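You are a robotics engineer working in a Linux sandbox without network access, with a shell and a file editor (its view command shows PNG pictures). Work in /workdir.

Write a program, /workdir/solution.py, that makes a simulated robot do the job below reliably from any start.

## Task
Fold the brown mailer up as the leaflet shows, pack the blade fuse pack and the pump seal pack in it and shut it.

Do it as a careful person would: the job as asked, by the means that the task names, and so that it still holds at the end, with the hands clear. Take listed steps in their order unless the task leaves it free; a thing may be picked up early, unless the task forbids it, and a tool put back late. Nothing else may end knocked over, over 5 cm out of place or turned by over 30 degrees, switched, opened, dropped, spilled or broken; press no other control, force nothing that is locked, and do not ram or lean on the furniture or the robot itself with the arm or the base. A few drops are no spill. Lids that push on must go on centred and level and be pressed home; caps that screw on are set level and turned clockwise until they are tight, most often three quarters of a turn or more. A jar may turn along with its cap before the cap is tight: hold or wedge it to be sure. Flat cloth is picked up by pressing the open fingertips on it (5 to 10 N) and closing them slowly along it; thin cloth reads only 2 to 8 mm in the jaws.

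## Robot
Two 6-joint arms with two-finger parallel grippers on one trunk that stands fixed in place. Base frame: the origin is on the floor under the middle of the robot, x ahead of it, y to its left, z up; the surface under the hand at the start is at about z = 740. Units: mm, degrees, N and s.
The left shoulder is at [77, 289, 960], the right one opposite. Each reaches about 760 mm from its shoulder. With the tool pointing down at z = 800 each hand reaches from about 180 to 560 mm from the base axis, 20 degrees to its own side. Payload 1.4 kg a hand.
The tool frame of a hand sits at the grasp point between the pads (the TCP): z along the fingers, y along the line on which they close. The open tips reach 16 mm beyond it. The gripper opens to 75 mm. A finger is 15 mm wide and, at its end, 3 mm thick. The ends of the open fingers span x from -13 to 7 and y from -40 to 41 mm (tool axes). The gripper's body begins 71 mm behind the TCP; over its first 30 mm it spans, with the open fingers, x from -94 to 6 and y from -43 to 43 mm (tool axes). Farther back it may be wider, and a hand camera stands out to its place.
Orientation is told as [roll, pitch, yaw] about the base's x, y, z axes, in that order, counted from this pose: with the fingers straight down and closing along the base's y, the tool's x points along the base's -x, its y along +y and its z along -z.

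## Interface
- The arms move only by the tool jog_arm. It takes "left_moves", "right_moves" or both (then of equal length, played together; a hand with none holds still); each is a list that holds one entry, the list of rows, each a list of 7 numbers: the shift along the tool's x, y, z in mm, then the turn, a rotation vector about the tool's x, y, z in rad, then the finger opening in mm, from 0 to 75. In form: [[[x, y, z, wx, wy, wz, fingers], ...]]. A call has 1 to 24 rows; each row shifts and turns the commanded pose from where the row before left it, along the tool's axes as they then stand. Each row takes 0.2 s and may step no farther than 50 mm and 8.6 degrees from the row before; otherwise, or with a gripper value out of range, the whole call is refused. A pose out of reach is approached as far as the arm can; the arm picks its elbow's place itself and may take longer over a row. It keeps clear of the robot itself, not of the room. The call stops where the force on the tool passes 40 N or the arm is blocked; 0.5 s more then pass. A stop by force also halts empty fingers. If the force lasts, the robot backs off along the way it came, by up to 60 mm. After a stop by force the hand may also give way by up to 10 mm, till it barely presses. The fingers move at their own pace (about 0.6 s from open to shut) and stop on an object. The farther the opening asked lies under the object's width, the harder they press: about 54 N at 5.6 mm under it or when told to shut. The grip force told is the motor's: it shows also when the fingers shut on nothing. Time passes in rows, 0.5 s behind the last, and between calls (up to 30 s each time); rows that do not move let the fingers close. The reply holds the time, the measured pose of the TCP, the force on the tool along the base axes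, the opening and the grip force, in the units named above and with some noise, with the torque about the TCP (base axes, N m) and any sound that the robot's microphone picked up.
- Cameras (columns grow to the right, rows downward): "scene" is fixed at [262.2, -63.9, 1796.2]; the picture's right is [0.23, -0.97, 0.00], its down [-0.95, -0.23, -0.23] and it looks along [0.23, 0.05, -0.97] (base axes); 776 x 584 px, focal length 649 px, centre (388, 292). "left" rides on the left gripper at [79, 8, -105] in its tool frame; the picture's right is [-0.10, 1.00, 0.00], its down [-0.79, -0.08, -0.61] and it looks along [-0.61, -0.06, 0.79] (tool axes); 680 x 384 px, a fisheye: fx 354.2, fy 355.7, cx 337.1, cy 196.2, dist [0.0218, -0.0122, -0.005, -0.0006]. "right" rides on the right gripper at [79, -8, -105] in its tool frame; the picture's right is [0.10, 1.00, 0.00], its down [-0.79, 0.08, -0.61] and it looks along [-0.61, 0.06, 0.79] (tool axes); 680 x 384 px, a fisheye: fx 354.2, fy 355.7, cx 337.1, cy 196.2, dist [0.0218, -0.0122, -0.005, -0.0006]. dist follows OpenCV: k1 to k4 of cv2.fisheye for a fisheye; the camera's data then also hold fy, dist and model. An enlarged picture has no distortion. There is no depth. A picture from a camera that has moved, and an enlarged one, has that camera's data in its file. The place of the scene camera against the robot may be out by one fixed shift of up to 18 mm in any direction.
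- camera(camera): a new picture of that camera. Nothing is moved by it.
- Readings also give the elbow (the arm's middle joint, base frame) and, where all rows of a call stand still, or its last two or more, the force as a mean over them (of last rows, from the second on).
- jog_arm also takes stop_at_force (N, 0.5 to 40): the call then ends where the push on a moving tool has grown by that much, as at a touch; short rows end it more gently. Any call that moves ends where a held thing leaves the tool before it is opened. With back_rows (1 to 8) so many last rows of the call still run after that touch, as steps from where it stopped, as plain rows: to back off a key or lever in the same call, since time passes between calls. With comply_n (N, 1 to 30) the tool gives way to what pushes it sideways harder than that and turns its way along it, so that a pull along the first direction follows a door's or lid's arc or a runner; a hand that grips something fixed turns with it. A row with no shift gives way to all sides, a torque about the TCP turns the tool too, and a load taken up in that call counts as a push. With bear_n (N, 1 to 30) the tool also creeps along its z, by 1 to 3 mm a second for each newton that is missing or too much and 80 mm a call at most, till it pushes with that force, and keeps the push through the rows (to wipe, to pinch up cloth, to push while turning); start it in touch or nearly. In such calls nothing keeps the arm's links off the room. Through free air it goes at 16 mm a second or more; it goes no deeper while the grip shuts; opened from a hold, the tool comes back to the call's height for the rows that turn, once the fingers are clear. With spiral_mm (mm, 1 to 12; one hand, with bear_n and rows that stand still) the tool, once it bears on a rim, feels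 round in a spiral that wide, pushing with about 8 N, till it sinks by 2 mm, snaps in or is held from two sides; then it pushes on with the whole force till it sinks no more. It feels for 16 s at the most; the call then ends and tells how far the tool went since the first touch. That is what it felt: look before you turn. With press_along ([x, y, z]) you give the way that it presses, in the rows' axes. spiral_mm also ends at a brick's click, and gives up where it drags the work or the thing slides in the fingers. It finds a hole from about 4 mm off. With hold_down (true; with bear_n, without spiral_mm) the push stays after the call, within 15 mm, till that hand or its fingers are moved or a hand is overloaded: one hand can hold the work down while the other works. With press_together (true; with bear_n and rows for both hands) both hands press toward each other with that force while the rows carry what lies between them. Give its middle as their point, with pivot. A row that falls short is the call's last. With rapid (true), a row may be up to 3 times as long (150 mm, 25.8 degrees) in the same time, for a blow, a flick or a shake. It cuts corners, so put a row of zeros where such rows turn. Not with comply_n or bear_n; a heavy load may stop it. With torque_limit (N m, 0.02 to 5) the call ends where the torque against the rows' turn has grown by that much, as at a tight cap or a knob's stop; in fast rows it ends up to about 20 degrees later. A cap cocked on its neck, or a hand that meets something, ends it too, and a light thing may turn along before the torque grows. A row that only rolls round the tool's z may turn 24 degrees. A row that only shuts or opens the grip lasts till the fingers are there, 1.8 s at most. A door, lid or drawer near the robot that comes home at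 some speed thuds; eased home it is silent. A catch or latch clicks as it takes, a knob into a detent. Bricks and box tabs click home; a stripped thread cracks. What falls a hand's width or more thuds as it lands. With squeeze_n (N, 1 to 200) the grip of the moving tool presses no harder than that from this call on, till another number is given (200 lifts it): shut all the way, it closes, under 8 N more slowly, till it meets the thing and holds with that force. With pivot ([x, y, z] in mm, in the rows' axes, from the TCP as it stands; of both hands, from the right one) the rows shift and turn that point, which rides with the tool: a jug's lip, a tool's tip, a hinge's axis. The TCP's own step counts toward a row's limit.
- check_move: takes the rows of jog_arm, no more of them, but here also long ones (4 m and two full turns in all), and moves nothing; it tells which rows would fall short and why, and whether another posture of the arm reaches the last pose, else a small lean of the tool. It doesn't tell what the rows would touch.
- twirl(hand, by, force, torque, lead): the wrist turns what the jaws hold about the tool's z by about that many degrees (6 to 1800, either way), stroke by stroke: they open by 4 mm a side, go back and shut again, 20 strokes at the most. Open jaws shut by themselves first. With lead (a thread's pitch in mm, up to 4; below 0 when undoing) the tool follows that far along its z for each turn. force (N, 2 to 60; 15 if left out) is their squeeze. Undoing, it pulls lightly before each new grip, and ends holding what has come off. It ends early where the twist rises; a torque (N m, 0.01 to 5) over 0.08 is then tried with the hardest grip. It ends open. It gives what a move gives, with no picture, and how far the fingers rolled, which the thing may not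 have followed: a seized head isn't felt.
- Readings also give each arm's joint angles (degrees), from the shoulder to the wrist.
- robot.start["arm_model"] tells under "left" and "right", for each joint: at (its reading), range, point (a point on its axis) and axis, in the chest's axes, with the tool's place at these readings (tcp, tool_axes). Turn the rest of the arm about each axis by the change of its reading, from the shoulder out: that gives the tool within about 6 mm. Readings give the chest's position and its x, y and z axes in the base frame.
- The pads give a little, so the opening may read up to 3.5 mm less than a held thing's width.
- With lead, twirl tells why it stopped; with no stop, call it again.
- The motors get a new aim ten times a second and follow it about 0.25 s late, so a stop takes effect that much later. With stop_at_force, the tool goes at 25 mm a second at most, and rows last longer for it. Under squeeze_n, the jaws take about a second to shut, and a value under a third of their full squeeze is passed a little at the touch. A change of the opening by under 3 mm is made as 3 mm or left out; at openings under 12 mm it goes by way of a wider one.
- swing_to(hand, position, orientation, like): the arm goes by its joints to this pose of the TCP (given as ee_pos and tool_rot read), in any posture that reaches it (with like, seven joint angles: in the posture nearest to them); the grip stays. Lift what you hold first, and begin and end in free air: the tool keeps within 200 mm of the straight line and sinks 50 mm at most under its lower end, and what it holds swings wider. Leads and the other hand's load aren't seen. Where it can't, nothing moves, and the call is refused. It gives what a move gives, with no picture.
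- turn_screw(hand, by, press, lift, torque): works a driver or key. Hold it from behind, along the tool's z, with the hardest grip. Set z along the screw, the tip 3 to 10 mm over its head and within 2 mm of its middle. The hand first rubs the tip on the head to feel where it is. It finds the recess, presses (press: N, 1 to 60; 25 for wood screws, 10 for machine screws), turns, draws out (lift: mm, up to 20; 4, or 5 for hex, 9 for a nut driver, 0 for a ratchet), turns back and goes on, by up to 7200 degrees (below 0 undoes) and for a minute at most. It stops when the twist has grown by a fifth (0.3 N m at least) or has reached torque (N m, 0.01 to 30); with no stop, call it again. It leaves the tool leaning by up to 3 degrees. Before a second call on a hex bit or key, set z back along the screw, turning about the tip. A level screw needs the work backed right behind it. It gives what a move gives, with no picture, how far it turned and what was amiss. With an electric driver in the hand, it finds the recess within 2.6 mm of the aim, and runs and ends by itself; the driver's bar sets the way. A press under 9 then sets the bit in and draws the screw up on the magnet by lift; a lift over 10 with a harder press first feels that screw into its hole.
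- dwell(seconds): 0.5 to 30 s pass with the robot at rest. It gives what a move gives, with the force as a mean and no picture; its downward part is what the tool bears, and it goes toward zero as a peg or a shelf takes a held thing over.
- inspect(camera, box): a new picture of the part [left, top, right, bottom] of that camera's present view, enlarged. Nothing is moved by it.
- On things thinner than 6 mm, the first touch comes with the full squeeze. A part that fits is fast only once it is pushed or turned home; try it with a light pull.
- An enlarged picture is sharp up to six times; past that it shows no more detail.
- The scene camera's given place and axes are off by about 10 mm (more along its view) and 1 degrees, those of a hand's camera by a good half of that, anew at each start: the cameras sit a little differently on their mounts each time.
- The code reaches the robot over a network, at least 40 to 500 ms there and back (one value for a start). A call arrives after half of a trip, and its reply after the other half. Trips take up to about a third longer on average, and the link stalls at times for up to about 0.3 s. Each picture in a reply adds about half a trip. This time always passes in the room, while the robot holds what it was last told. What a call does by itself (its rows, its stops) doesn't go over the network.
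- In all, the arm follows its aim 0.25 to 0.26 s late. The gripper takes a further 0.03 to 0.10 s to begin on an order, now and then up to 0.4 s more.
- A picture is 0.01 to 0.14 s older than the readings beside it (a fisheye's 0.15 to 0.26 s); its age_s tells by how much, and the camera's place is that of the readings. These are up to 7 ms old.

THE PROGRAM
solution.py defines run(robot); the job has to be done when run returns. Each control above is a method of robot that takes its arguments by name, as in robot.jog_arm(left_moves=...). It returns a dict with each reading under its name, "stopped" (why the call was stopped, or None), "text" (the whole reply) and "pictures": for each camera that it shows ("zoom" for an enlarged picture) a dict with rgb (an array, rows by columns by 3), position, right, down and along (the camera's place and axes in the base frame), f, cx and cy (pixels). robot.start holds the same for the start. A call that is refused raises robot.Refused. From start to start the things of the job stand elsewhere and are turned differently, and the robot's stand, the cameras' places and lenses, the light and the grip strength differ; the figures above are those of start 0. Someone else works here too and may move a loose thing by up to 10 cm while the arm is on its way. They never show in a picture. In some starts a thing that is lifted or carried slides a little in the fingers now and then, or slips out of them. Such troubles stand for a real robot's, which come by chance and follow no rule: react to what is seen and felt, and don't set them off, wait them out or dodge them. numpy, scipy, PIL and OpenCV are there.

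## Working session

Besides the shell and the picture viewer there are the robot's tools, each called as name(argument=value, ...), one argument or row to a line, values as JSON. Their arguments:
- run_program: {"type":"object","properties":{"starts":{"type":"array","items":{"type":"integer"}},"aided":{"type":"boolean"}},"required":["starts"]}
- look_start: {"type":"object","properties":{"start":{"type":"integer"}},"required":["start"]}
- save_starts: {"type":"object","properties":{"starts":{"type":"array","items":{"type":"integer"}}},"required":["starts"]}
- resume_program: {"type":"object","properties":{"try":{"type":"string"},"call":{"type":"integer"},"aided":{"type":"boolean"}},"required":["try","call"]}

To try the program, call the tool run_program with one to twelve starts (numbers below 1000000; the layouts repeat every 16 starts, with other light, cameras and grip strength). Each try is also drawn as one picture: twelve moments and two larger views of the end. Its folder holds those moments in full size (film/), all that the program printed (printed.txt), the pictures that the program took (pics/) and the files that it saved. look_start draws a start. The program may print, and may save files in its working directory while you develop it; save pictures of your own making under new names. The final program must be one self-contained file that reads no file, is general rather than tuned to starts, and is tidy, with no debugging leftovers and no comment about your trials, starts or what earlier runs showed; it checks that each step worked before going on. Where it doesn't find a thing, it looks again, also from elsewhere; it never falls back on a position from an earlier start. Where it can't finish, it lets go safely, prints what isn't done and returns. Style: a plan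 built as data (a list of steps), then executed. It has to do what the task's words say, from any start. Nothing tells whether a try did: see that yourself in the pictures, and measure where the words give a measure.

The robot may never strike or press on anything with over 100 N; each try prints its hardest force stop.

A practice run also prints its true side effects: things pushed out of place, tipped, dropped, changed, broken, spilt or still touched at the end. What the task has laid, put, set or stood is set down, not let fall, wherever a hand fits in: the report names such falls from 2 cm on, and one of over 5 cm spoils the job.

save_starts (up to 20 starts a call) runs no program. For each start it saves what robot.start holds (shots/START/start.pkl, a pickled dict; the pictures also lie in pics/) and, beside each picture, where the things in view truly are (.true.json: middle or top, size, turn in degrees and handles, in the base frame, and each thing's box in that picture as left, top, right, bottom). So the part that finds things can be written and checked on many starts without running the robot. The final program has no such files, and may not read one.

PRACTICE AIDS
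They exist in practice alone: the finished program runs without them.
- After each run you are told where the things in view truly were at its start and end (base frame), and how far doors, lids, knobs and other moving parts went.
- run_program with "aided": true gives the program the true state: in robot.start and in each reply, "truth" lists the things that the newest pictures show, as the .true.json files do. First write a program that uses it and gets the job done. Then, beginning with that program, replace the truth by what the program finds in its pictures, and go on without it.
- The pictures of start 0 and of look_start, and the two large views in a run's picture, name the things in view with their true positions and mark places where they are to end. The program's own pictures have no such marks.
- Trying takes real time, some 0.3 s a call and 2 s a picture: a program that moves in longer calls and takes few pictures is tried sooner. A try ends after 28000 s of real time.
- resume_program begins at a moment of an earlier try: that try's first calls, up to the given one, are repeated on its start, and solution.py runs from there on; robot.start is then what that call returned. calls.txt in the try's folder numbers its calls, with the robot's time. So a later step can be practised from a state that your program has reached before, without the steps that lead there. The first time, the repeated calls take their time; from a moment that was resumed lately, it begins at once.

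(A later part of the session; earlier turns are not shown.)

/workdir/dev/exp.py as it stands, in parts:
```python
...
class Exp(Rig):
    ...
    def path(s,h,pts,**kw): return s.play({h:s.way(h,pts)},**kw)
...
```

```bash
cd /workdir; ls -la . dev runs
```

```text
.:
total 72
drwxr-xr-x  8 agent agent  4096 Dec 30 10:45 .
drwxr-xr-x 22 root  root   4096 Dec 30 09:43 ..
drwxr-xr-x  2 agent agent  4096 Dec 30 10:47 __pycache__
drwxr-xr-x  2 agent agent  4096 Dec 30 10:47 dev
drwxr-xr-x  2 agent agent  4096 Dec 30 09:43 pics
drwxr-xr-x 13 agent agent  4096 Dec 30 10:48 runs
drwxr-xr-x 18 agent agent  4096 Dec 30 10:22 shots
-rw-r--r--  1 agent agent 34596 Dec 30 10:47 solution.py
drwxr-xr-x  3 agent agent  4096 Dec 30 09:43 start0

dev:
total 80
drwxr-xr-x 2 agent agent 4096 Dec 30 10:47 .
drwxr-xr-x 8 agent agent 4096 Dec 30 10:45 ..
-rw-r--r-- 1 agent agent 6177 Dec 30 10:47 arm.py
-rwxr-xr-x 1 agent agent  333 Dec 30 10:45 build.sh
-rw-r--r-- 1 agent agent  726 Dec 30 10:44 core.py
-rw-r--r-- 1 agent agent 1062 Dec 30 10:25 e1.py
-rw-r--r-- 1 agent agent  746 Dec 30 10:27 e2.py
-rw-r--r-- 1 agent agent  950 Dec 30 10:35 e3.py
-rw-r--r-- 1 agent agent 1031 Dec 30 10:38 e4.py
-rw-r--r-- 1 agent agent  639 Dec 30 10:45 e5.py
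-rw-r--r-- 1 agent agent 1002 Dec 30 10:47 e6.py
-rw-r--r-- 1 agent agent 4720 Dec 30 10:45 exp.py
-rw-r--r-- 1 agent agent 2724 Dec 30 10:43 flatfit.py
-rw-r--r-- 1 agent agent 1595 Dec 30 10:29 kin.py
-rw-r--r-- 1 agent agent 2371 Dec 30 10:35 lib0.py
-rw-r--r-- 1 agent agent 1662 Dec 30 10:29 lib1.py
-rw-r--r-- 1 agent agent 2707 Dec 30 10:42 model.py
-rw-r--r-- 1 agent agent  642 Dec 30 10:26 mont.py

runs:
total 52
drwxr-xr-x 13 agent agent 4096 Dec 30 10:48 .
drwxr-xr-x  8 agent agent 4096 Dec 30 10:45 ..
drwxr-xr-x  4 agent agent 4096 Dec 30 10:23 002_start1
drwxr-xr-x  4 agent agent 4096 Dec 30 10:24 003_start1
drwxr-xr-x  4 agent agent 4096 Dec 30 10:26 004_start0
drwxr-xr-x  4 agent agent 4096 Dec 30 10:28 005_start3
drwxr-xr-x  4 agent agent 4096 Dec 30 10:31 006_start12
drwxr-xr-x  4 agent agent 4096 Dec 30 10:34 007_start8
drwxr-xr-x  4 agent agent 4096 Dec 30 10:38 008_start8
drwxr-xr-x  4 agent agent 4096 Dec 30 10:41 009_start12
drwxr-xr-x  4 agent agent 4096 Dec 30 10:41 009_start7
drwxr-xr-x  4 agent agent 4096 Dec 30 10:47 010_start12
drwxr-xr-x  4 agent agent 4096 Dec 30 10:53 011_start12
```

```bash
cd /workdir/dev; cat core.py kin.py model.py
```

```text
import numpy as np, cv2, pickle, base64, json
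from scipy.optimize import least_squares
from scipy.spatial.transform import Rotation as Rot
np.set_printoptions(precision=1,suppress=True,linewidth=200)
DOWN=np.diag([-1.,1,-1]); UP=np.array([0,0,1.]); TABLE=740.
def rpy2R(a): return Rot.from_euler('xyz',a,degrees=True).as_matrix()@DOWN
def R2rpy(R): return Rot.from_matrix(R@DOWN.T).as_euler('xyz',degrees=True)
def unit(v): v=np.asarray(v,float); return v/np.linalg.norm(v)
def rot(v): return Rot.from_rotvec(v).as_matrix()
def rotvec(R): return Rot.from_matrix(R).as_rotvec()
def rotz(a): return rot([0,0,np.radians(a)])
def frame(z,x):
    z=unit(z); x=unit(np.array(x,float)-z*np.dot(x,z)); return np.c_[x,np.cross(z,x),z]
import numpy as np
LIM=np.array([[-148,173],[-88,118],[2,175],[-88,88],[2,178],[-118,118]],float)
WRIST=np.array([-44.0,0,-166.0])
def fk(h,q):
    """q: six joint angles, degrees -> TCP, axes, points (shoulder, elbow, wrist pitch, wrist centre)"""
    s=1 if h=='left' else -1
    q1,q2,q4,q5,q6,q7=np.radians(q)
    r=np.array([np.cos(q1),-s*np.sin(q1),0]); n=np.array([-r[1],r[0],0]); z=np.array([0,0,1.])
    d=lambda a: r*np.sin(a)+z*np.cos(a)
    S=np.array([60,300.*s,960])+20*r; E=S+264*d(q2); P=E+252.2*d(q2+q4-np.radians(13.75)); a=q2+q4+q5; W=P+74*d(a)
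    a6=d(a-np.pi/2); t=q6-np.pi/2
    tz=d(a)*np.cos(t)+s*np.cross(a6,d(a))*np.sin(t)
    x0=-a6; tx=x0*np.cos(q7)-s*np.cross(tz,x0)*np.sin(q7)
    R=np.c_[tx,np.cross(tz,tx),tz]
    return W-R@WRIST,R,(S,E,P,W)
def ik(h,p,R):
    """joint angles and the least margin to a limit (degrees; negative out of reach)"""
    s=1 if h=='left' else -1
    W=p+R@WRIST; v=W-[60,300.*s,960]; phi=np.arctan2(v[1],v[0]); r=np.array([np.cos(phi),np.sin(phi),0]); z=np.array([0,0,1.])
    tz=R[:,2]; a=np.arctan2(tz@r,tz[2])%(2*np.pi); d=r*np.sin(a)+z*np.cos(a); a6=-r*np.cos(a)+z*np.sin(a)
    t=np.arctan2(s*tz@np.cross(a6,d),tz@d)
    q7=np.arctan2(-s*R[:,0]@np.cross(tz,-a6),R[:,0]@-a6)
    w=v-20*r-74*d; x,y=w@r,w[2]; L=np.hypot(x,y)
    c=(L*L-264**2-252.2**2)/(2*264*252.2); e=np.arccos(np.clip(c,-1,1))
    q2=np.arctan2(x,y)%(2*np.pi)-np.arctan2(252.2*np.sin(e),264+252.2*np.cos(e)); q4=e+np.radians(13.75)
    q=np.degrees([-s*phi,q2,q4,a-q2-q4,t+np.pi/2,q7])
    m=min((q-LIM[:,0]).min(),(LIM[:,1]-q).min(),(505-L)/2)
    return q,m
import cv2
TH=2.7
def mirror(P): return [(-u,v) for u,v in P[::-1]]
def both(P): return P+mirror(P)
EAR=[(95,59.6),(143.5,59.6),(147.6,63.8),(147.6,101.3),(122.8,115.5),(95,117.4)]
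WING=[(86.8,121.8),(96.2,123),(104,126.2),(113.2,132.5),(123,142.2),(132.4,154.2),(140.8,168),(140.8,202.8),(86.8,222.4)]
flip=lambda P:[(u,-v) for u,v in P[::-1]]
# name: parent, point on the crease, crease axis, outline
PANELS={'base':(None,None,None,both([(98.3,-56.5),(98.3,56.5)])),
 'F':('base',(0,-56.5),(-1,0),both([(0,-108.7),(5.7,-110.2),(9.5,-114.2),(11.5,-119.5),(95.8,-119.5),(95.8,-56.5)])[:-1]),
 'B':('base',(0,56.5),(1,0),both([(95.8,56.5),(95.8,120.0)])),
 'lid':('B',(0,119.6),(1,0),both([(87.8,119.6),(87.8,229.2)])),
 'tuck':('lid',(0,229.2),(1,0),both([(82.2,229.2),(82.2,263.6),(80.8,270.5),(75.5,278.4),(68.5,282.9),(61.5,284.4)]))}
for S,s in(('R',1),('L',-1)):
    m=(lambda P:P) if s>0 else mirror
    PANELS['eF'+S]=('F',(95*s,0),(0,-s),m(flip(EAR)))
    PANELS['eB'+S]=('B',(95*s,0),(0,-s),m(EAR))
    PANELS['w'+S]=('lid',(86.8*s,0),(0,-s),m(WING))
    PANELS['o'+S]=('base',(98.3*s,0),(0,-s),m([(98.3,-56.7),(104.5,-58.2),(162.3,-58.2),(162.3,58.2),(104.5,58.2),(98.3,56.7)]))
    PANELS['t'+S]=('o'+S,(161.3*s,0),(0,-s),m([(161.3,-54),(168.1,-54),(168.1,54),(161.3,54)]))
    PANELS['i'+S]=('t'+S,(168.1*s,0),(0,-s),m([(168.1,-53.8),(229.7,-50.8),(229.7,-41),(232.6,-38.4),(232.6,-20.8),(229.7,-18),(229.7,18),(232.6,20.8),(232.6,38.4),(229.7,41),(229.7,50.8),(168.1,53.8)]))
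def panel_frames(ang):
    T={'base':(np.eye(3),np.zeros(3))}
    for n,(par,pt,ax,_) in PANELS.items():
        if par is None: continue
        R,t=T[par]; Q=Rot.from_rotvec(np.radians(ang.get(n,0))*np.array([*ax,0.])).as_matrix(); c=np.array([*pt,TH/2])
        T[n]=(R@Q,t+R@(c-Q@c))
    return T
def cam_pose(c): return np.array(c['position'],float),np.c_[c['right'],c['down'],c['along']]
def project(c,X):
    """camera-frame points to pixels"""
    x,y,z=X[...,0],X[...,1],X[...,2]
    if c.get('model')=='fisheye':
        r=np.hypot(x,y)+1e-9; t=np.arctan2(r,z); k=c['dist']; t2=np.minimum(t,1.3)**2
        s=t*(1+t2*(k[0]+t2*(k[1]+t2*(k[2]+t2*k[3]))))/r
    else: s=1/np.maximum(z,1e-3)
    return np.stack([c['cx']+c['f']*x*s,c['cy']+c.get('fy',c['f'])*y*s],-1)
def rays(c,px):
    px=np.asarray(px,float); x=(px[...,0]-c['cx'])/c['f']; y=(px[...,1]-c['cy'])/c.get('fy',c['f'])
    if c.get('model')=='fisheye':
        d=np.hypot(x,y)+1e-9; t=d.copy(); k=c['dist']
        for _ in range(5): t2=t*t; t=d/(1+t2*(k[0]+t2*(k[1]+t2*(k[2]+t2*k[3]))))
        return np.stack([x*np.sin(t)/d,y*np.sin(t)/d,np.cos(t)],-1)
    v=np.stack([x,y,np.ones_like(x)],-1); return v/np.linalg.norm(v,axis=-1,keepdims=True)
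```

```bash
cd /workdir/dev; cat arm.py exp.py e6.py build.sh
```

```text
FRICTION=np.array([.33,1.25,.85,.9,.65,.6]); BIAS=np.array([0,-.08,-.2,.05,0,0]); KP=np.radians([80,80,80,10,10,10])
TIP=np.array([1.,0,16])
def joint_axes(h,q):
    s=1 if h=='left' else -1
    p,R,(S,E,P,W)=fk(h,q); a=np.radians(q[0]); r=np.array([np.cos(a),-s*np.sin(a),0]); n=np.cross(UP,r)
    return np.array([-s*UP,n,n,n,s*np.cross(n,unit(P-W))*1.0,-s*R[:,2]]),np.array([S-20*r,S,E,P,W,W]),p,R
def torques(h,q,force,at):
    A,P,p,R=joint_axes(h,q); return (A*np.cross((p+R@at-P)/1000,force)).sum(1)
def gravity(h,q):
    A,P,p,R=joint_axes(h,q); t=np.zeros(6)
    for m,c,last in ((1.2,(P[1]+P[2])/2,2),(1.,(P[2]+P[3])/2,3),(.45,P[3],3),(.4,P[4],4),(.75,p+R@[-44,0,-90],6)):
        t[:last]+=(A*np.cross((c-P)/1000,[0,0,-9.81*m])).sum(1)[:last]
    return t
class Arm:
    def __init__(s,h,r):
        s.h=h; s.offset=np.zeros(6); s.sag=np.array([0,.06,.1,.25,.3,0]); s.slack=np.array([.2,.04,0,.02,.08,.07]); s.fric=FRICTION.copy(); s.bias=BIAS.copy()
        s.dir=np.zeros(6); s.read(r); s.resync(); s.gap=min(75.,r[h+'_finger_gap'])
        p,R=cam_pose(r['pictures'][h]); s.cam_p=s.raw[1].T@(p-s.raw[0]); s.cam_R=Rot.from_matrix(s.raw[1].T@R).as_matrix(); s.cam0=s.cam_p.copy(),s.cam_R.copy()
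    def read(s,r):
        s.raw=np.array(r[s.h+'_ee_pos'],float),rpy2R(r[s.h+'_tool_rot']); s.q=ik(s.h,*s.raw)[0]
        s.force=np.array(r[s.h+'_contact_force']); s.width=r[s.h+'_finger_gap']
    def resync(s): s.cmd=s.raw; s.aim=s.pose()
    def flex(s,q,d): return s.offset+s.sag*gravity(s.h,q)-s.slack*d
    def pose(s): return fk(s.h,s.q+s.flex(s.q,s.dir))[:2]
    def camera(s): p,R=s.pose(); return p+R@s.cam_p,R@s.cam_R
    def rows(s,way):
        """way: list of (p,R,gap,push) -> jog rows"""
        q0=s.q+s.flex(s.q,s.dir); prev=ik(s.h,*s.aim)[0]; d=s.dir.copy(); out=[]; p0,R0=s.cmd; dirs=[]
        for k,(p,R,g,push) in enumerate(way):
            q,m=ik(s.h,p,R)
            if m<1 and k==len(way)-1 or m<-3 and k%6==0: print('IK!',s.h,q,round(m))
            lead=q0 if k==0 else prev
            d=np.where(np.abs(q-lead)>(.12 if k==0 else .015),np.sign(q-lead),d); prev=q
            t=torques(s.h,q,push,TIP) if push is not None else np.zeros(6)
            qc=q-s.flex(q,d)+s.bias+s.fric*d+t/KP
            p1,R1,_=fk(s.h,qc); out.append([*(R0.T@(p1-p0)),*rotvec(R0.T@R1),g]); p0,R0=p1,R1; dirs.append((d,(p1,R1),(p,R),g))
        return out,dirs
    def line(s,p1,R1=None,g=None,step=30,push=None,start=None,n=None,at=TIP):
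        p0,R0=start or s.aim; R1=R0 if R1 is None else R1; g=s.gap if g is None else g
        rv=rotvec(R0.T@R1); a,b=p0+R0@at,p1+R1@at
        n=n or int(max(1,np.ceil(np.linalg.norm(b-a)/step),np.ceil(np.linalg.norm(rv)/min(.11,step/100))))
        out=[]
        for k in range(1,n+1): R=R0@rot(rv*k/n); out.append((a+(b-a)*k/n-R@at,R,g,push))
        return out
def split(rows):
    """rows that are too long are halved; returns for each row of the hands' lists the number of parts"""
    return max(int(np.ceil(max(np.linalg.norm(r[:3])/48,np.linalg.norm(r[3:6])/.145,1e-6))) for r in rows)
def parts(r,n):
    Q=rot(np.array(r[3:6])/n); v=np.array(r[:3])/n; out=[]
    for _ in range(n): out.append([*map(float,v),*map(float,np.array(r[3:6])/n),float(r[6])]); v=Q.T@v
    return out
class Rig:
    def __init__(s,robot):
        s.robot=robot; s.last=robot.start; s.arms={h:Arm(h,s.last) for h in('left','right')}
    def take(s,r):
        s.last=r
        for a in s.arms.values(): a.read(r)
        for l in r['text'].split('\n'):
            if not l.startswith(('time','left_','right_','chest','left joints','right joints','stops so far')): print('   >>',l)
        return r
    def play(s,ways,**kw):
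        n=max(map(len,ways.values())); plan={h:s.arms[h].rows(w+[w[-1]]*(n-len(w))) for h,w in ways.items()}; k=0
        while k<n:
            moves={h:[] for h in plan}; used=0
            while k<n:
                m=split([plan[h][0][k] for h in plan])
                if used+m>24: break
                for h in plan: moves[h]+=parts(plan[h][0][k],m)
                used+=m; k+=1
            r=s.take(s.robot.jog_arm(**{h+'_moves':[m] for h,m in moves.items()},**kw))
            for h in plan: a=s.arms[h]; a.dir,a.cmd,a.aim,a.gap=plan[h][1][k-1]
            if r['stopped']:
                for h in plan: s.arms[h].resync()
                return False
        return True
    def go(s,h,p,R=None,g=None,step=30,push=None,n=None,**kw): return s.play({h:s.arms[h].line(p,R,g,step,push,n=n)},**kw)
    def wait(s,t): s.take(s.robot.dwell(seconds=t))
    def shot(s,cam):
        r=s.robot.camera(camera=cam); s.truth=r.get('truth'); return r['pictures'][cam]
def calibrate(arms,obs,tips,O,yaw):
    """obs: per arm a list of (q,dir,camera place,camera axes in the blank's frame)"""
    H=list(obs); prior=[np.r_[a.offset*0,a.cam0[0],np.zeros(3),a.sag[1:5],a.slack[0]] for a in (arms[h] for h in H)]
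    sig=np.r_[[1.,1.5,1.5,2.5,2,3],[8]*3,[.5]*3,[.08,.12,.3,.5],.08]; G={h:[gravity(h,o[0]) for o in obs[h]] for h in H}
    def res(z,raw=False):
        r=[];fit=[]; M=rotz(z[-1]); o=np.array([z[-3],z[-2],TABLE])
        for i,h in enumerate(H):
            a=arms[h]; x=z[17*i:17*i+17]; sag=np.r_[0,x[12:16],0]; slack=np.r_[x[16],a.slack[1:]]; cR=rot(np.radians(x[9:12]))@a.cam0[1]
            for (q,d,cp,cr),g in zip(obs[h],G[h]):
                p,R,_=fk(h,q+x[:6]+sag*g-slack*d); Rt=M@cr@cR.T; pt=o+M@cp-Rt@x[6:9]
                fit.append(np.r_[p+R@TIP-pt-Rt@TIP,np.degrees(rotvec(R@Rt.T))*3])
            c,px,P=tips[h]; r.append(((project(c,(P-x[6:9])@cR)-px)*2).ravel()); r.append((x-prior[i])/sig*.5)
        if raw: return np.array(fit),r[::2]
        return np.r_[np.ravel(fit),np.concatenate(r)]
    z=least_squares(res,np.r_[np.concatenate(prior),O[:2],yaw],loss='soft_l1',f_scale=1.5).x
    for i,h in enumerate(H):
        a=arms[h]; x=z[17*i:17*i+17]; a.offset=x[:6]; a.cam_p=x[6:9]; a.cam_R=rot(np.radians(x[9:12]))@a.cam0[1]; a.sag=np.r_[0,x[12:16],0]; a.slack[0]=x[16]
        a.aim=a.pose(); print('cal',h,np.round(x,2).tolist())
    f,t=res(z,True); print('cal rms',np.sqrt((f**2).mean(0)).round(2).tolist(),t,'mailer',z[-3:])
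    return np.array([z[-3],z[-2],TABLE]),z[-1]
SHORT={'left front ear':'eFL','right front ear':'eFR','left back ear':'eBL','right back ear':'eBR','front wall':'F','back wall':'B','left outer wall':'oL','right outer wall':'oR','left wall top':'tL','right wall top':'tR','left inner wall':'iL','right inner wall':'iR','lid':'lid','left lid wing':'wL','right lid wing':'wR','tuck flap':'tuck'}
SIDE={'left':-1,'right':1}; OTHER={'left':'right','right':'left'}
class Counter:
    def __init__(s,robot,n=0): s._r=robot; s.n=n; s.start=robot.start; s.Refused=robot.Refused; s.log=[]
    def __getattr__(s,k):
        f=getattr(s._r,k)
        def g(**a):
            r=f(**a); s.n+=1; return r
        return g
class Exp(Rig):
    def __init__(s,robot,state=None):
        robot=Counter(robot); s.T={}; s.ang={}
        if state is None:
            super().__init__(robot); s.upd(s.last.get('truth')); s.setframe()
        else:
            d=pickle.loads(base64.b64decode(state)); arms=d.pop('arms'); robot.n=d.pop('n'); s.__dict__.update(d); s.robot=robot; s.last=robot.start; s.arms={}
            for h,v in arms.items(): a=s.arms[h]=Arm.__new__(Arm); a.__dict__.update(v)
    def save(s,name):
        d={k:v for k,v in s.__dict__.items() if k not in('robot','last','arms','truth')}; d['n']=s.robot.n; d['arms']={h:a.__dict__ for h,a in s.arms.items()}
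        pickle.dump(d,open(f'ck_{name}.pkl','wb')); print('CHECKPOINT',name,'call',s.robot.n)
    def upd(s,tr):
        s.seen=[]
        for t in tr or []:
            s.T[t['name']]=t; s.seen.append(t['name'])
            if 'now' in t: s.ang[SHORT[t['name'][13:]]]=t['now']
    def setframe(s):
        m=s.T['brown mailer']; s.O=np.array([*m['centre'][:2],740.]); s.yaw=m['yaw']
    @property
    def M(s): return rotz(s.yaw)
    def W(s,tip,z,x,off=TIP):
        R=s.M@frame(z,x); return s.O+s.M@np.array(tip,float)-R@np.array(off,float),R
    def tip(s,h,off=TIP):
        p,R=s.arms[h].pose(); return s.M.T@(p+R@off-s.O)
    def way(s,h,pts,step=30,push=None):
        """pts: list of dict(tip,z,x,g,step,push,off); missing keys carry over"""
        a=s.arms[h]; start=a.aim; out=[]; g=a.gap; R=s.M.T@start[1]; z,x=R[:,2],R[:,0]; off=TIP
        for w in pts:
            z=w.get('z',z); x=w.get('x',x); g=w.get('g',g); step=w.get('step',step); push=w.get('push',push); off=w.get('off',off)
            p,R=s.W(w['tip'],z,x,off); out+=a.line(p,R,g,step,None if push is None else s.M@np.array(push,float),start,w.get('n'),np.array(off,float)); start=(p,R)
        return out
    def to(s,h,tip,z=None,x=None,**k):
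        kw={n:k.pop(n) for n in list(k) if n not in('g','step','push','off','n')}
        w=dict(tip=tip,**k)
        if z is not None: w.update(z=z,x=x)
        return s.play({h:s.way(h,[w])},**kw)
    def path(s,h,pts,**kw): return s.play({h:s.way(h,pts)},**kw)
    def st(s,tag,h=None,pic=None):
        s.upd(s.last.get('truth'))
        for c in (pic or '').split(): s.shot(c); s.upd(s.truth)
        m=s.T['brown mailer']; out=[]
        a=' '.join(f"{SHORT.get(n[13:],n[13:])}={s.T[n]['now']:.0f}" for n in s.seen if 'now' in s.T[n] and abs(s.T[n]['now'])>0.5)
        for k in (h or '').split():
            A=s.arms[k]; out+=[k[0],s.tip(k),'e',s.M.T@(A.pose()[0]+A.pose()[1]@TIP-A.aim[0]-A.aim[1]@TIP),'F',A.force@s.M,'g',A.width]
        print(f'#{s.robot.n}',tag,'|',a,'| M',*[int(v) for v in m['centre']],int(m['yaw']),m['tilt'],'|',*out)
    def park(s,h,g=0): return s.arms[h].line(np.array([270,-SIDE[h]*430,940.]),rpy2R([0,0,-SIDE[h]*25]),g,45)
    def calib(s):
        obs={}; tips={}
        for h,sd in SIDE.items():
            a=s.arms[h]; s.play({OTHER[h]:s.park(OTHER[h])}); obs[h]=[]; ims={0:[],75:[]}
            for tip,z,x,g in (((60,-20,110),(0,0,-1),(0,-1,0),75),((30,10,70),(-.2,0,-1),(-1,-.2,0),75),((130,60,70),(-.9,.2,-1),(-.3,-1,0),75),((150,-10,60),(-1,0,-1),(1,-.3,0),0),
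                              ((100,-60,60),(-.4,.5,-1),(1,-.5,0),0),((70,60,80),(-.2,.8,-1),(0,-1,0),0),((20,20,60),(-.7,.1,-1),(-.2,1,0),0),((60,40,90),(-.2,-.2,-1),(.4,-1,0),75)):
                m=np.array([sd,1,1]); p,R=s.W(tip*m,z*m,x*m); q,mg=ik(h,p,R)
                if mg<5 or fk(h,q)[2][3][0]<225: print('skip',h,tip,q); continue
                s.play({h:a.line(p,R,g,40)+[(p,R,g,None)]*3}); c=s.shot(h); cp,cR=a.camera()
                cp,cR,n,e=fit_flat(c,s.M.T@(cp-s.O),s.M.T@cR); ims[g].append(c['rgb'])
                if n>80 and e<.4: obs[h].append((a.q.copy(),a.dir.copy(),cp,cR))
                else: print('bad fit',n,e)
            tips[h]=({k:v for k,v in c.items() if k!='rgb'},np.r_[finger_tips(ims[75],2),finger_tips(ims[0],1)],np.array([[6.5,-39,16],[6.5,39,16],[6.5,0,16]]))
        s.O,s.yaw=calibrate(s.arms,obs,tips,s.O,s.yaw); s.caldata=(obs,tips)
def run(robot):
    A=Exp(robot,STATE)
    for h,el,v in(('right',45,-85),('left',60,-85),('left',38,85)):
        sd=SIDE[h]; o=OTHER[h]; m=np.array([sd,1,1]); e=np.radians(el)
        A.to(o,[-30*sd,0,50],np.array([.45,0.2,-1])*m,[0,-1,0],g=0); A.to(o,[-30*sd,0,8],step=15); A.to(o,[-30*sd,0,-1],step=3,push=[0,0,-10]); A.st('hold',o)
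        z=np.array([-np.cos(e),0,-np.sin(e)])*m; x=[0,-1,0]
        A.to(h,[156*sd,v,40],z,x,g=0); A.to(h,[156*sd,v,8],step=10); A.to(h,[155*sd,v,0],step=2); A.st('down',h)
        A.to(h,[148*sd,v,0],step=2); A.st('148',h,h)
        A.to(h,[141*sd,v,0],step=2); A.st('141',h,h)
        for a in(8,16,30,50,70):
            r=np.radians(a); A.to(h,[(95+44*np.cos(r))*sd,v,44*np.sin(r)],step=3); A.st(f'a{a}',h,h if a==16 else '')
        for u in(95,75,55):
            A.to(h,[u*sd,v,38 if u>60 else 25],step=6); A.st(f'push{u}',h)
            A.to(h,[150*sd,v,42],step=12); A.st('rel'); A.wait(6); A.st('rel6')
        A.to(h,[170*sd,v,90]);A.to(o,[-30*sd,0,90])
#!/bin/bash
# build.sh experiment.py [checkpoint.pkl]
cd /workdir; cat dev/core.py dev/kin.py dev/model.py dev/flatfit.py dev/arm.py dev/exp.py $EXTRA > solution.py
if [ -n "$2" ]; then echo "STATE='$(base64 -w0 $2)'" >> solution.py; else echo "STATE=None" >> solution.py; fi
cat $1 >> solution.py; python3 -m py_compile solution.py
```

```bash
cd /workdir; ls runs/011_start12 runs/011_start12/pics | head -60; cat runs/011_start12/printed.txt | head -70; cat dev/flatfit.py; nproc; free -g
```

```text
runs/011_start12:
calls.txt
film
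film.png
pics
printed.txt
solution.py

runs/011_start12/pics:
042_right.json
042_right.png
045_right.json
045_right.png
048_right.json
048_right.png
078_left.json
078_left.png
080_left.json
080_left.png
083_left.json
083_left.png
110_left.json
110_left.png
112_left.json
112_left.png
115_left.json
115_left.png
#28 hold |  | M 423 -52 741 -79 0 | l [-31.4  -0.9   3.3] e [-1.4 -0.9  4.3] F [-3.  -0.8 17. ] g 0.0
#31 down |  | M 423 -52 741 -79 0 | r [156.3 -82.3   2.2] e [1.3 2.7 2.2] F [-0.4 -4.   1.7] g 0.0
#33 148 |  | M 423 -52 741 -79 0 | r [153.3 -82.2   2.1] e [5.3 2.8 2.1] F [7.1 2.7 1.7] g 0.0
#35 141 |  | M 423 -52 741 -79 0 | r [148.2 -82.1   2.5] e [7.2 2.9 2.5] F [6.  3.6 0.7] g 0.0
#36 a8 |  | M 423 -52 741 -79 0 | r [147.3 -84.7   3.4] e [ 8.7  0.3 -2.8] F [ 6.7  2.6 -1.9] g 0.0
#38 a16 |  | M 423 -52 741 -79 0 | r [136.6 -90.6  10.5] e [-0.7 -5.6 -1.6] F [ 0.6  2.1 -2. ] g 0.0
#39 a30 |  | M 423 -52 741 -79 0 | r [132.9 -88.5  20.7] e [-0.2 -3.5 -1.3] F [ 1.8  3.7 -3.1] g 0.0
#40 a50 |  | M 423 -52 741 -79 0 | r [123.7 -85.5  31.5] e [ 0.4 -0.5 -2.2] F [ 2.   2.6 -2.2] g 0.0
#41 a70 |  | M 423 -52 741 -79 0 | r [110.6 -85.1  38.8] e [ 0.6 -0.1 -2.6] F [ 1.9  4.  -1.5] g 0.0
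#42 push95 |  | M 423 -52 741 -79 0 | r [ 96.4 -87.   35.4] e [ 1.4 -2.  -2.6] F [ 2.6  3.  -1.9] g 0.0
#43 rel |  | M 423 -52 741 -79 0 |
#44 rel6 |  | M 423 -52 741 -79 0 |
#45 push75 |  | M 423 -52 741 -79 0 | r [ 76.1 -86.6  35.7] e [ 1.1 -1.6 -2.3] F [ 1.4  4.1 -2. ] g 0.0
#46 rel |  | M 423 -52 741 -79 0 |
#47 rel6 |  | M 423 -52 741 -79 0 |
#48 push55 |  | M 423 -52 741 -79 0 | r [ 56.2 -86.7  22.3] e [ 1.2 -1.7 -2.7] F [ 0.6  3.7 -2.7] g 0.0
#49 rel |  | M 423 -52 741 -79 0 |
#50 rel6 |  | M 424 -52 741 -79 0 |
#55 hold |  | M 423 -52 741 -79 0 | r [32.3 -5.7  3.6] e [ 2.3 -5.7  4.6] F [ 1.1 -1.5 17.8] g 0.0
#58 down |  | M 423 -52 741 -79 0 | l [-151.7  -82.3    1.7] e [3.3 2.7 1.7] F [-2.3 -2.   3. ] g 0.0
#60 148 |  | M 423 -52 741 -79 0 | l [-151.1  -82.6    1.5] e [-3.1  2.4  1.5] F [-6.9 -2.8  7.2] g 0.0
#62 141 |  | M 423 -52 741 -79 0 | l [-147.7  -82.     1.8] e [-6.7  3.   1.8] F [-8.  -3.4  9.2] g 0.0
#63 a8 |  | M 423 -52 741 -79 0 | l [-147.1  -85.1    2.2] e [-8.5 -0.1 -4. ] F [-1.7  0.5 -2.2] g 0.0
#65 a16 |  | M 423 -52 741 -79 0 | l [-138.7  -83.4   11.4] e [-1.4  1.6 -0.7] F [-1.1  0.3 -2.9] g 0.0
#66 a30 |  | M 423 -52 741 -79 0 | l [-133.2  -81.5   22.1] e [-0.1  3.5  0.1] F [-0.6  0.1 -2.7] g 0.0
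#67 a50 |  | M 423 -52 741 -79 0 | l [-122.8  -82.6   33.7] e [ 0.5  2.4 -0. ] F [-0.7  0.8 -2.5] g 0.0
#68 a70 |  | M 423 -52 741 -79 0 | l [-109.8  -83.9   41.6] e [0.2 1.1 0.2] F [-0.6  0.4 -2.7] g 0.0
#69 push95 |  | M 423 -52 741 -79 0 | l [-93.6 -83.4  37.6] e [ 1.4  1.6 -0.4] F [-3.1 -1.9  1.7] g 0.0
#70 rel |  | M 423 -52 741 -79 0 |
#71 rel6 |  | M 423 -52 741 -79 0 |
#72 push75 |  | M 423 -52 741 -79 0 | l [-73.8 -84.1  37.5] e [ 1.2  0.9 -0.5] F [-2.6 -2.3  1.3] g 0.0
#73 rel |  | M 423 -52 741 -79 0 |
#74 rel6 |  | M 423 -52 741 -79 0 |
#75 push55 |  | M 423 -52 741 -79 0 | l [-52.6 -83.8  25.6] e [2.4 1.2 0.6] F [-3.  -1.7  1.4] g 0.0
#76 rel |  | M 423 -52 741 -79 0 |
#77 rel6 |  | M 423 -52 741 -79 0 |
#82 hold |  | M 423 -52 741 -79 0 | r [30.5 -3.9  3.8] e [ 0.5 -3.9  4.8] F [ 1.3 -0.9 15.3] g 0.0
#85 down |  | M 423 -52 741 -79 0 | l [-153.5   88.2    1.8] e [1.5 3.2 1.8] F [-2.  -4.7  1.8] g 0.0
#87 148 |  | M 423 -52 741 -79 0 | l [-148.9   89.     1.9] e [-0.9  4.   1.9] F [-3.  -3.5  3.3] g 0.0
#89 141 |  | M 424 -52 741 -79 0 | l [-147.8   89.5    2. ] e [-6.8  4.5  2. ] F [-5.8 -2.2  3.9] g 0.0
#90 a8 |  | M 424 -52 741 -79 0 | l [-147.9   88.9    2.2] e [-9.3  3.9 -4. ] F [-4.   4.6 -1.4] g 0.0
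#92 a16 |  | M 424 -52 741 -79 0 | l [-147.9   88.7    3.3] e [-10.6   3.7  -8.8] F [-3.2  4.  -3. ] g 0.0
#93 a30 | eBL=8 | M 424 -52 741 -79 0 | l [-146.5   88.7   10.8] e [-13.4   3.7 -11.2] F [-4.8  0.3 -2. ] g 0.0
#94 a50 |  | M 424 -52 741 -79 0 | l [-124.4   82.1   26.3] e [-1.1 -2.9 -7.4] F [-0.5  0.3 -2.9] g 0.0
#95 a70 |  | M 424 -52 741 -79 0 | l [-109.8   85.7   37.6] e [ 0.3  0.7 -3.8] F [-0.2  1.  -1.3] g 0.0
#96 push95 |  | M 424 -52 741 -79 0 | l [-93.3  86.9  39.8] e [1.7 1.9 1.8] F [-1.5 -4.5  2.3] g 0.0
#97 rel |  | M 424 -52 741 -79 0 |
#98 rel6 |  | M 424 -52 741 -79 0 |
#99 push75 |  | M 424 -52 741 -79 0 | l [-74.1  85.4  41.3] e [0.9 0.4 3.3] F [-3.  -4.4  2. ] g 0.0
#100 rel |  | M 424 -52 741 -79 0 |
#101 rel6 |  | M 424 -52 741 -79 0 |
#102 push55 |  | M 424 -52 741 -79 0 | l [-52.9  86.3  28. ] e [2.1 1.3 3. ] F [-2.9 -5.5  2.4] g 0.0
#103 rel |  | M 424 -52 741 -79 0 |
#104 rel6 |  | M 424 -52 741 -79 0 |
from scipy.optimize import least_squares
def flat_outline():
    pts=[];nrm=[]
    polys={n:np.float32(p[3]) for n,p in PANELS.items()}
    for n,P in polys.items():
        for a,b in zip(P,np.roll(P,-1,0)):
            L=np.linalg.norm(b-a)
            if L<4: continue
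            d=(b-a)/L;o=np.array([d[1],-d[0]]);k=int(np.ceil(L/5))
            for t in (np.arange(k)+.5)/k:
                p=a+(b-a)*t
                if all(cv2.pointPolygonTest(Q,tuple(map(float,p+o*e)),False)<0 for Q in polys.values() for e in(2,5,9)): pts.append([*p,TH]);nrm.append([*o,0])
    return np.array(pts),np.array(nrm)
OP,ON=flat_outline()
def fit_flat(c,p,R,dbg=None):
    """p,R: camera pose in the mailer frame"""
    im=cv2.GaussianBlur(c['rgb'].astype('f'),(0,0),0.7); br=im[...,0]-im[...,2]; lum=im.mean(2); ch=br/(lum+20)
    for rng in(45,30,18,10,6,4,3):
        x=project(c,(OP-p)@R);n=project(c,(OP+ON-p)@R)-x;n/=np.linalg.norm(n,axis=1,keepdims=True)
        t=project(c,(OP+np.cross([0,0,1],ON)-p)@R)-x;t/=np.linalg.norm(t,axis=1,keepdims=True);m=np.c_[t[:,1],-t[:,0]];n=m*np.sign((m*n).sum(1))[:,None]
        s=np.arange(-rng-5,rng+5.1,.5);X=(x[:,None]+s[:,None]*n[:,None]).astype('f')
        B=cv2.remap(br,X[...,0],X[...,1],1,borderValue=np.nan);Lm=cv2.remap(lum,X[...,0],X[...,1],1)
        G=(B[:,8:-12]-B[:,12:-8])*(Lm[:,20:]>70)*(Lm[:,:-20]>70);G=np.nan_to_num(G);k=np.argmax(G*(1-0.3*np.abs(s[10:-10])/rng),1);ok=(G[np.arange(len(k)),k]>10)&(k>0)&(k<G.shape[1]-1)
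        i=np.where(ok)[0];k=k[i];a,b,d=G[i,k-1],G[i,k],G[i,k+1];off=s[10:-10][k]+.25*np.clip((a-d)/(a-2*b+d-1e-6),-1,1)
        tg=x[i]+n[i]*off[:,None]
        def res(z): return np.r_[((project(c,(OP[i]-p-z[:3])@(Rot.from_rotvec(z[3:]/150).as_matrix()@R))-tg)*n[i]).sum(1),z*0.01*rng]
        z=least_squares(res,np.zeros(6),loss='cauchy',f_scale=rng/5).x;r=res(z)[:-6];p=p+z[:3];R=Rot.from_rotvec(z[3:]/150).as_matrix()@R
    if dbg is not None:
        o=c['rgb'][...,::-1].copy()
        for a in project(c,(OP-p)@R): cv2.circle(o,tuple(map(int,np.round(a))),1,(0,0,255),-1)
        dbg.append(o)
    return p,R,(np.abs(r)<1).sum(),np.median(np.abs(r))
def finger_tips(imgs,count):
    lum=np.max([i.mean(2) for i in imgs],0)[90:230,170:520].astype('f'); S=4
    lum=cv2.resize(cv2.GaussianBlur(lum,(0,0),0.6),None,fx=S,fy=S,interpolation=cv2.INTER_CUBIC)
    thr,_=cv2.threshold(np.clip(lum,0,255).astype(np.uint8),0,255,cv2.THRESH_OTSU)
    n,lab,st,_=cv2.connectedComponentsWithStats((lum<thr).astype(np.uint8))
    out=[]
    for k in 1+np.argsort(-st[1:,4])[:count]:
        y,x=np.nonzero(lab==k); top=y.min(); m=(y>=top+1*S)&(y<=top+3*S)
        out.append([(x[m].mean()+.5)/S-.5+170,(top+.5)/S-.5+90])
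    return np.array(sorted(out))
2
               total        used        free      shared  buff/cache   available
Mem:               3           0           3           0           0           3
Swap:              0           0           0
```

View /workdir/start0/pics/000_scene.png

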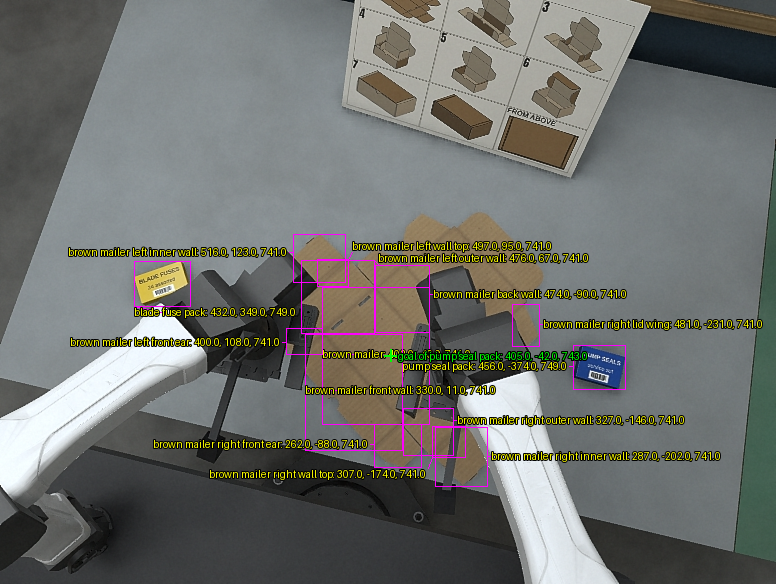

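```bash
cd /workdir; python3 dev/mont.py /tmp/m.png 3 0.8 runs/011_start12/pics/*.png; cat dev/mont.py; python3 - <<'E'
import json
d=json.load(open('/workdir/shots/12/pics/000_scene.true.json')) if __import__('os').path.exists('/workdir/shots/12/pics/000_scene.true.json') else None
print(json.dumps(d)[:3500])
E
ls shots/12 shots/12/pics
```

```text
import sys,cv2,numpy as np,os
# mont.py out cols scale files...
out,cols,sc=sys.argv[1],int(sys.argv[2]),float(sys.argv[3]); fs=sys.argv[4:]
ims=[cv2.resize(cv2.imread(f),None,fx=sc,fy=sc,interpolation=cv2.INTER_AREA if sc<1 else cv2.INTER_CUBIC) for f in fs]
W=max(i.shape[1] for i in ims)
rows=[]
for r in range(0,len(ims),cols):
    H=max(i.shape[0] for i in ims[r:r+cols]); row=np.zeros((H,W*cols,3),np.uint8)
    for k,i in enumerate(ims[r:r+cols]):
        row[:i.shape[0],k*W:k*W+i.shape[1]]=i
        cv2.putText(row,os.path.basename(fs[r+k])[:-4],(k*W+4,14),0,0.5,(0,255,255),1)
    rows.append(row)
cv2.imwrite(out,np.vstack(rows))
{"time_s": 0.0, "things": [{"name": "brown mailer", "centre": [423.0, -52.0, 741.0], "size": [196.0, 113.0, 3.0], "yaw": -79.0, "tilt": 0, "foot_top_z": [740.0, 743.0], "box": [380, 243, 458, 334]}, {"name": "blade fuse pack", "centre": [403.0, 315.0, 749.0], "size": [80.0, 48.0, 18.0], "yaw": -10.0, "tilt": 0, "foot_top_z": [740.0, 758.0], "box": [314, 174, 342, 190]}, {"name": "brown mailer inside", "top": [427.0, -51.0, 743.0], "size": [152.0, 86.0], "yaw": -79.0}, {"name": "pump seal pack", "centre": [416.0, -358.0, 749.0], "size": [70.0, 52.0, 19.0], "yaw": -89.0, "tilt": 0, "foot_top_z": [740.0, 759.0], "box": [491, 380, 532, 422]}, {"name": "brown mailer right front ear", "centre": [360.0, -186.0, 741.0], "handles": [[368.0, -204.0, 741.0]], "moves": "turns", "axis": [-0.98, -0.19, 0.0],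 "pivot": [354.0, -162.0, 741.0], "now": -0.0, "shut_open": [90.0, 0.0], "box": [428, 335, 443, 357]}, {"name": "brown mailer left front ear", "centre": [316.0, 50.0, 741.0], "handles": [[316.0, 70.0, 741.0]], "moves": "turns", "axis": [0.98, 0.19, 0.0], "pivot": [318.0, 25.0, 741.0], "now": -0.0, "shut_open": [90.0, 0.0], "box": [352, 264, 380, 296]}, {"name": "brown mailer left wall top", "centre": [393.0, 110.0, 741.0], "moves": "turns", "axis": [0.98, 0.19, 0.0], "pivot": [393.0, 107.0, 741.0], "now": 0.0, "shut_open": [90.0, 0.0], "box": [360, 240, 379, 257]}, {"name": "brown mailer left outer wall", "centre": [399.0, 76.0, 741.0], "moves": "turns", "axis": [0.98, 0.19, 0.0], "pivot": [405.0, 45.0, 741.0], "now": -0.0, "shut_open": [90.0, 0.0], "box": [360, 228, 413, 276]}, {"name": "brown mailer left inner wall", "centre": [386.0, 144.0, 741.0], "handles": [[382.0, 167.0, 741.0]], "moves": "turns", "axis": [0.98, 0.19, 0.0], "pivot": [392.0, 113.0, 741.0], "now": 0.0, "shut_open": [90.0, 0.0], "box": [342, 220, 381, 256]}, {"name": "brown mailer right outer wall", "centre": [447.0, -180.0, 741.0], "moves": "turns", "axis": [-0.98, -0.19, 0.0], "pivot": [442.0, -148.0, 741.0], "now": -0.0, "shut_open": [90.0, 0.0]}, {"name": "brown mailer right wall top", "centre": [454.0, -214.0, 741.0], "moves": "turns", "axis": [-0.98, -0.19, 0.0], "pivot": [453.0, -210.0, 741.0], "now": 0.0, "shut_open": [90.0, 0.0]}, {"name": "brown mailer front wall", "centre": [337.0, -68.0, 741.0], "moves": "turns", "axis": [-0.19, 0.98, 0.0], "pivot": [368.0, -62.0, 741.0], "now": 0.0, "shut_open": [90.0, 0.0], "box": [362, 277, 442, 353]}, {"name": "brown mailer right inner wall", "centre": [460.0, -248.0, 741.0], "handles": [[465.0, -270.0, 741.0]], "moves": "turns", "axis": [-0.98, -0.19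, 0.0], "pivot": [455.0, -217.0, 741.0], "now": 0.0, "shut_open": [90.0, 0.0], "box": [478, 337, 519, 374]}, {"name": "brown mailer left back ear", "centre": [486.0, 82.0, 741.0], "handles": [[479.0, 101.0, 741.0]], "moves": "turns", "axis": [0.98, 0.19, 0.0], "pivot": [493.0, 58.0, 741.0], "now": 0.0, "shut_open": [90.0, 0.0], "box": [400, 217, 432, 243]}, {"name": "brown mailer right back ear", "centre": [531.0, -154.0, 741.0], "handles": [[531.0, -173.0, 741.0]], "moves": "turns", "axis": [-0.98, -0.19, 0.0], "pivot": [528.0, -129.0, 741.0], "now": 0.0, "shut_open": [90.0, 0.0]}, {"name": "brown mailer back wall", "centre": [510.0, -35.0, 741.0], "moves": "turns", "axis": [0.19, -0.98, 0.0], "pivot": [479.0, -41.0, 741.0], "now": -0.0, "shut_open": [90.0, 0.0], "box": [415, 226, 482, 283]}]}
shots/12:
pics
start.pkl

shots/12/pics:
000_left.json
000_left.png
000_left.true.json
000_right.json
000_right.png
000_right.true.json
000_scene.json
000_scene.png
000_scene.true.json
```

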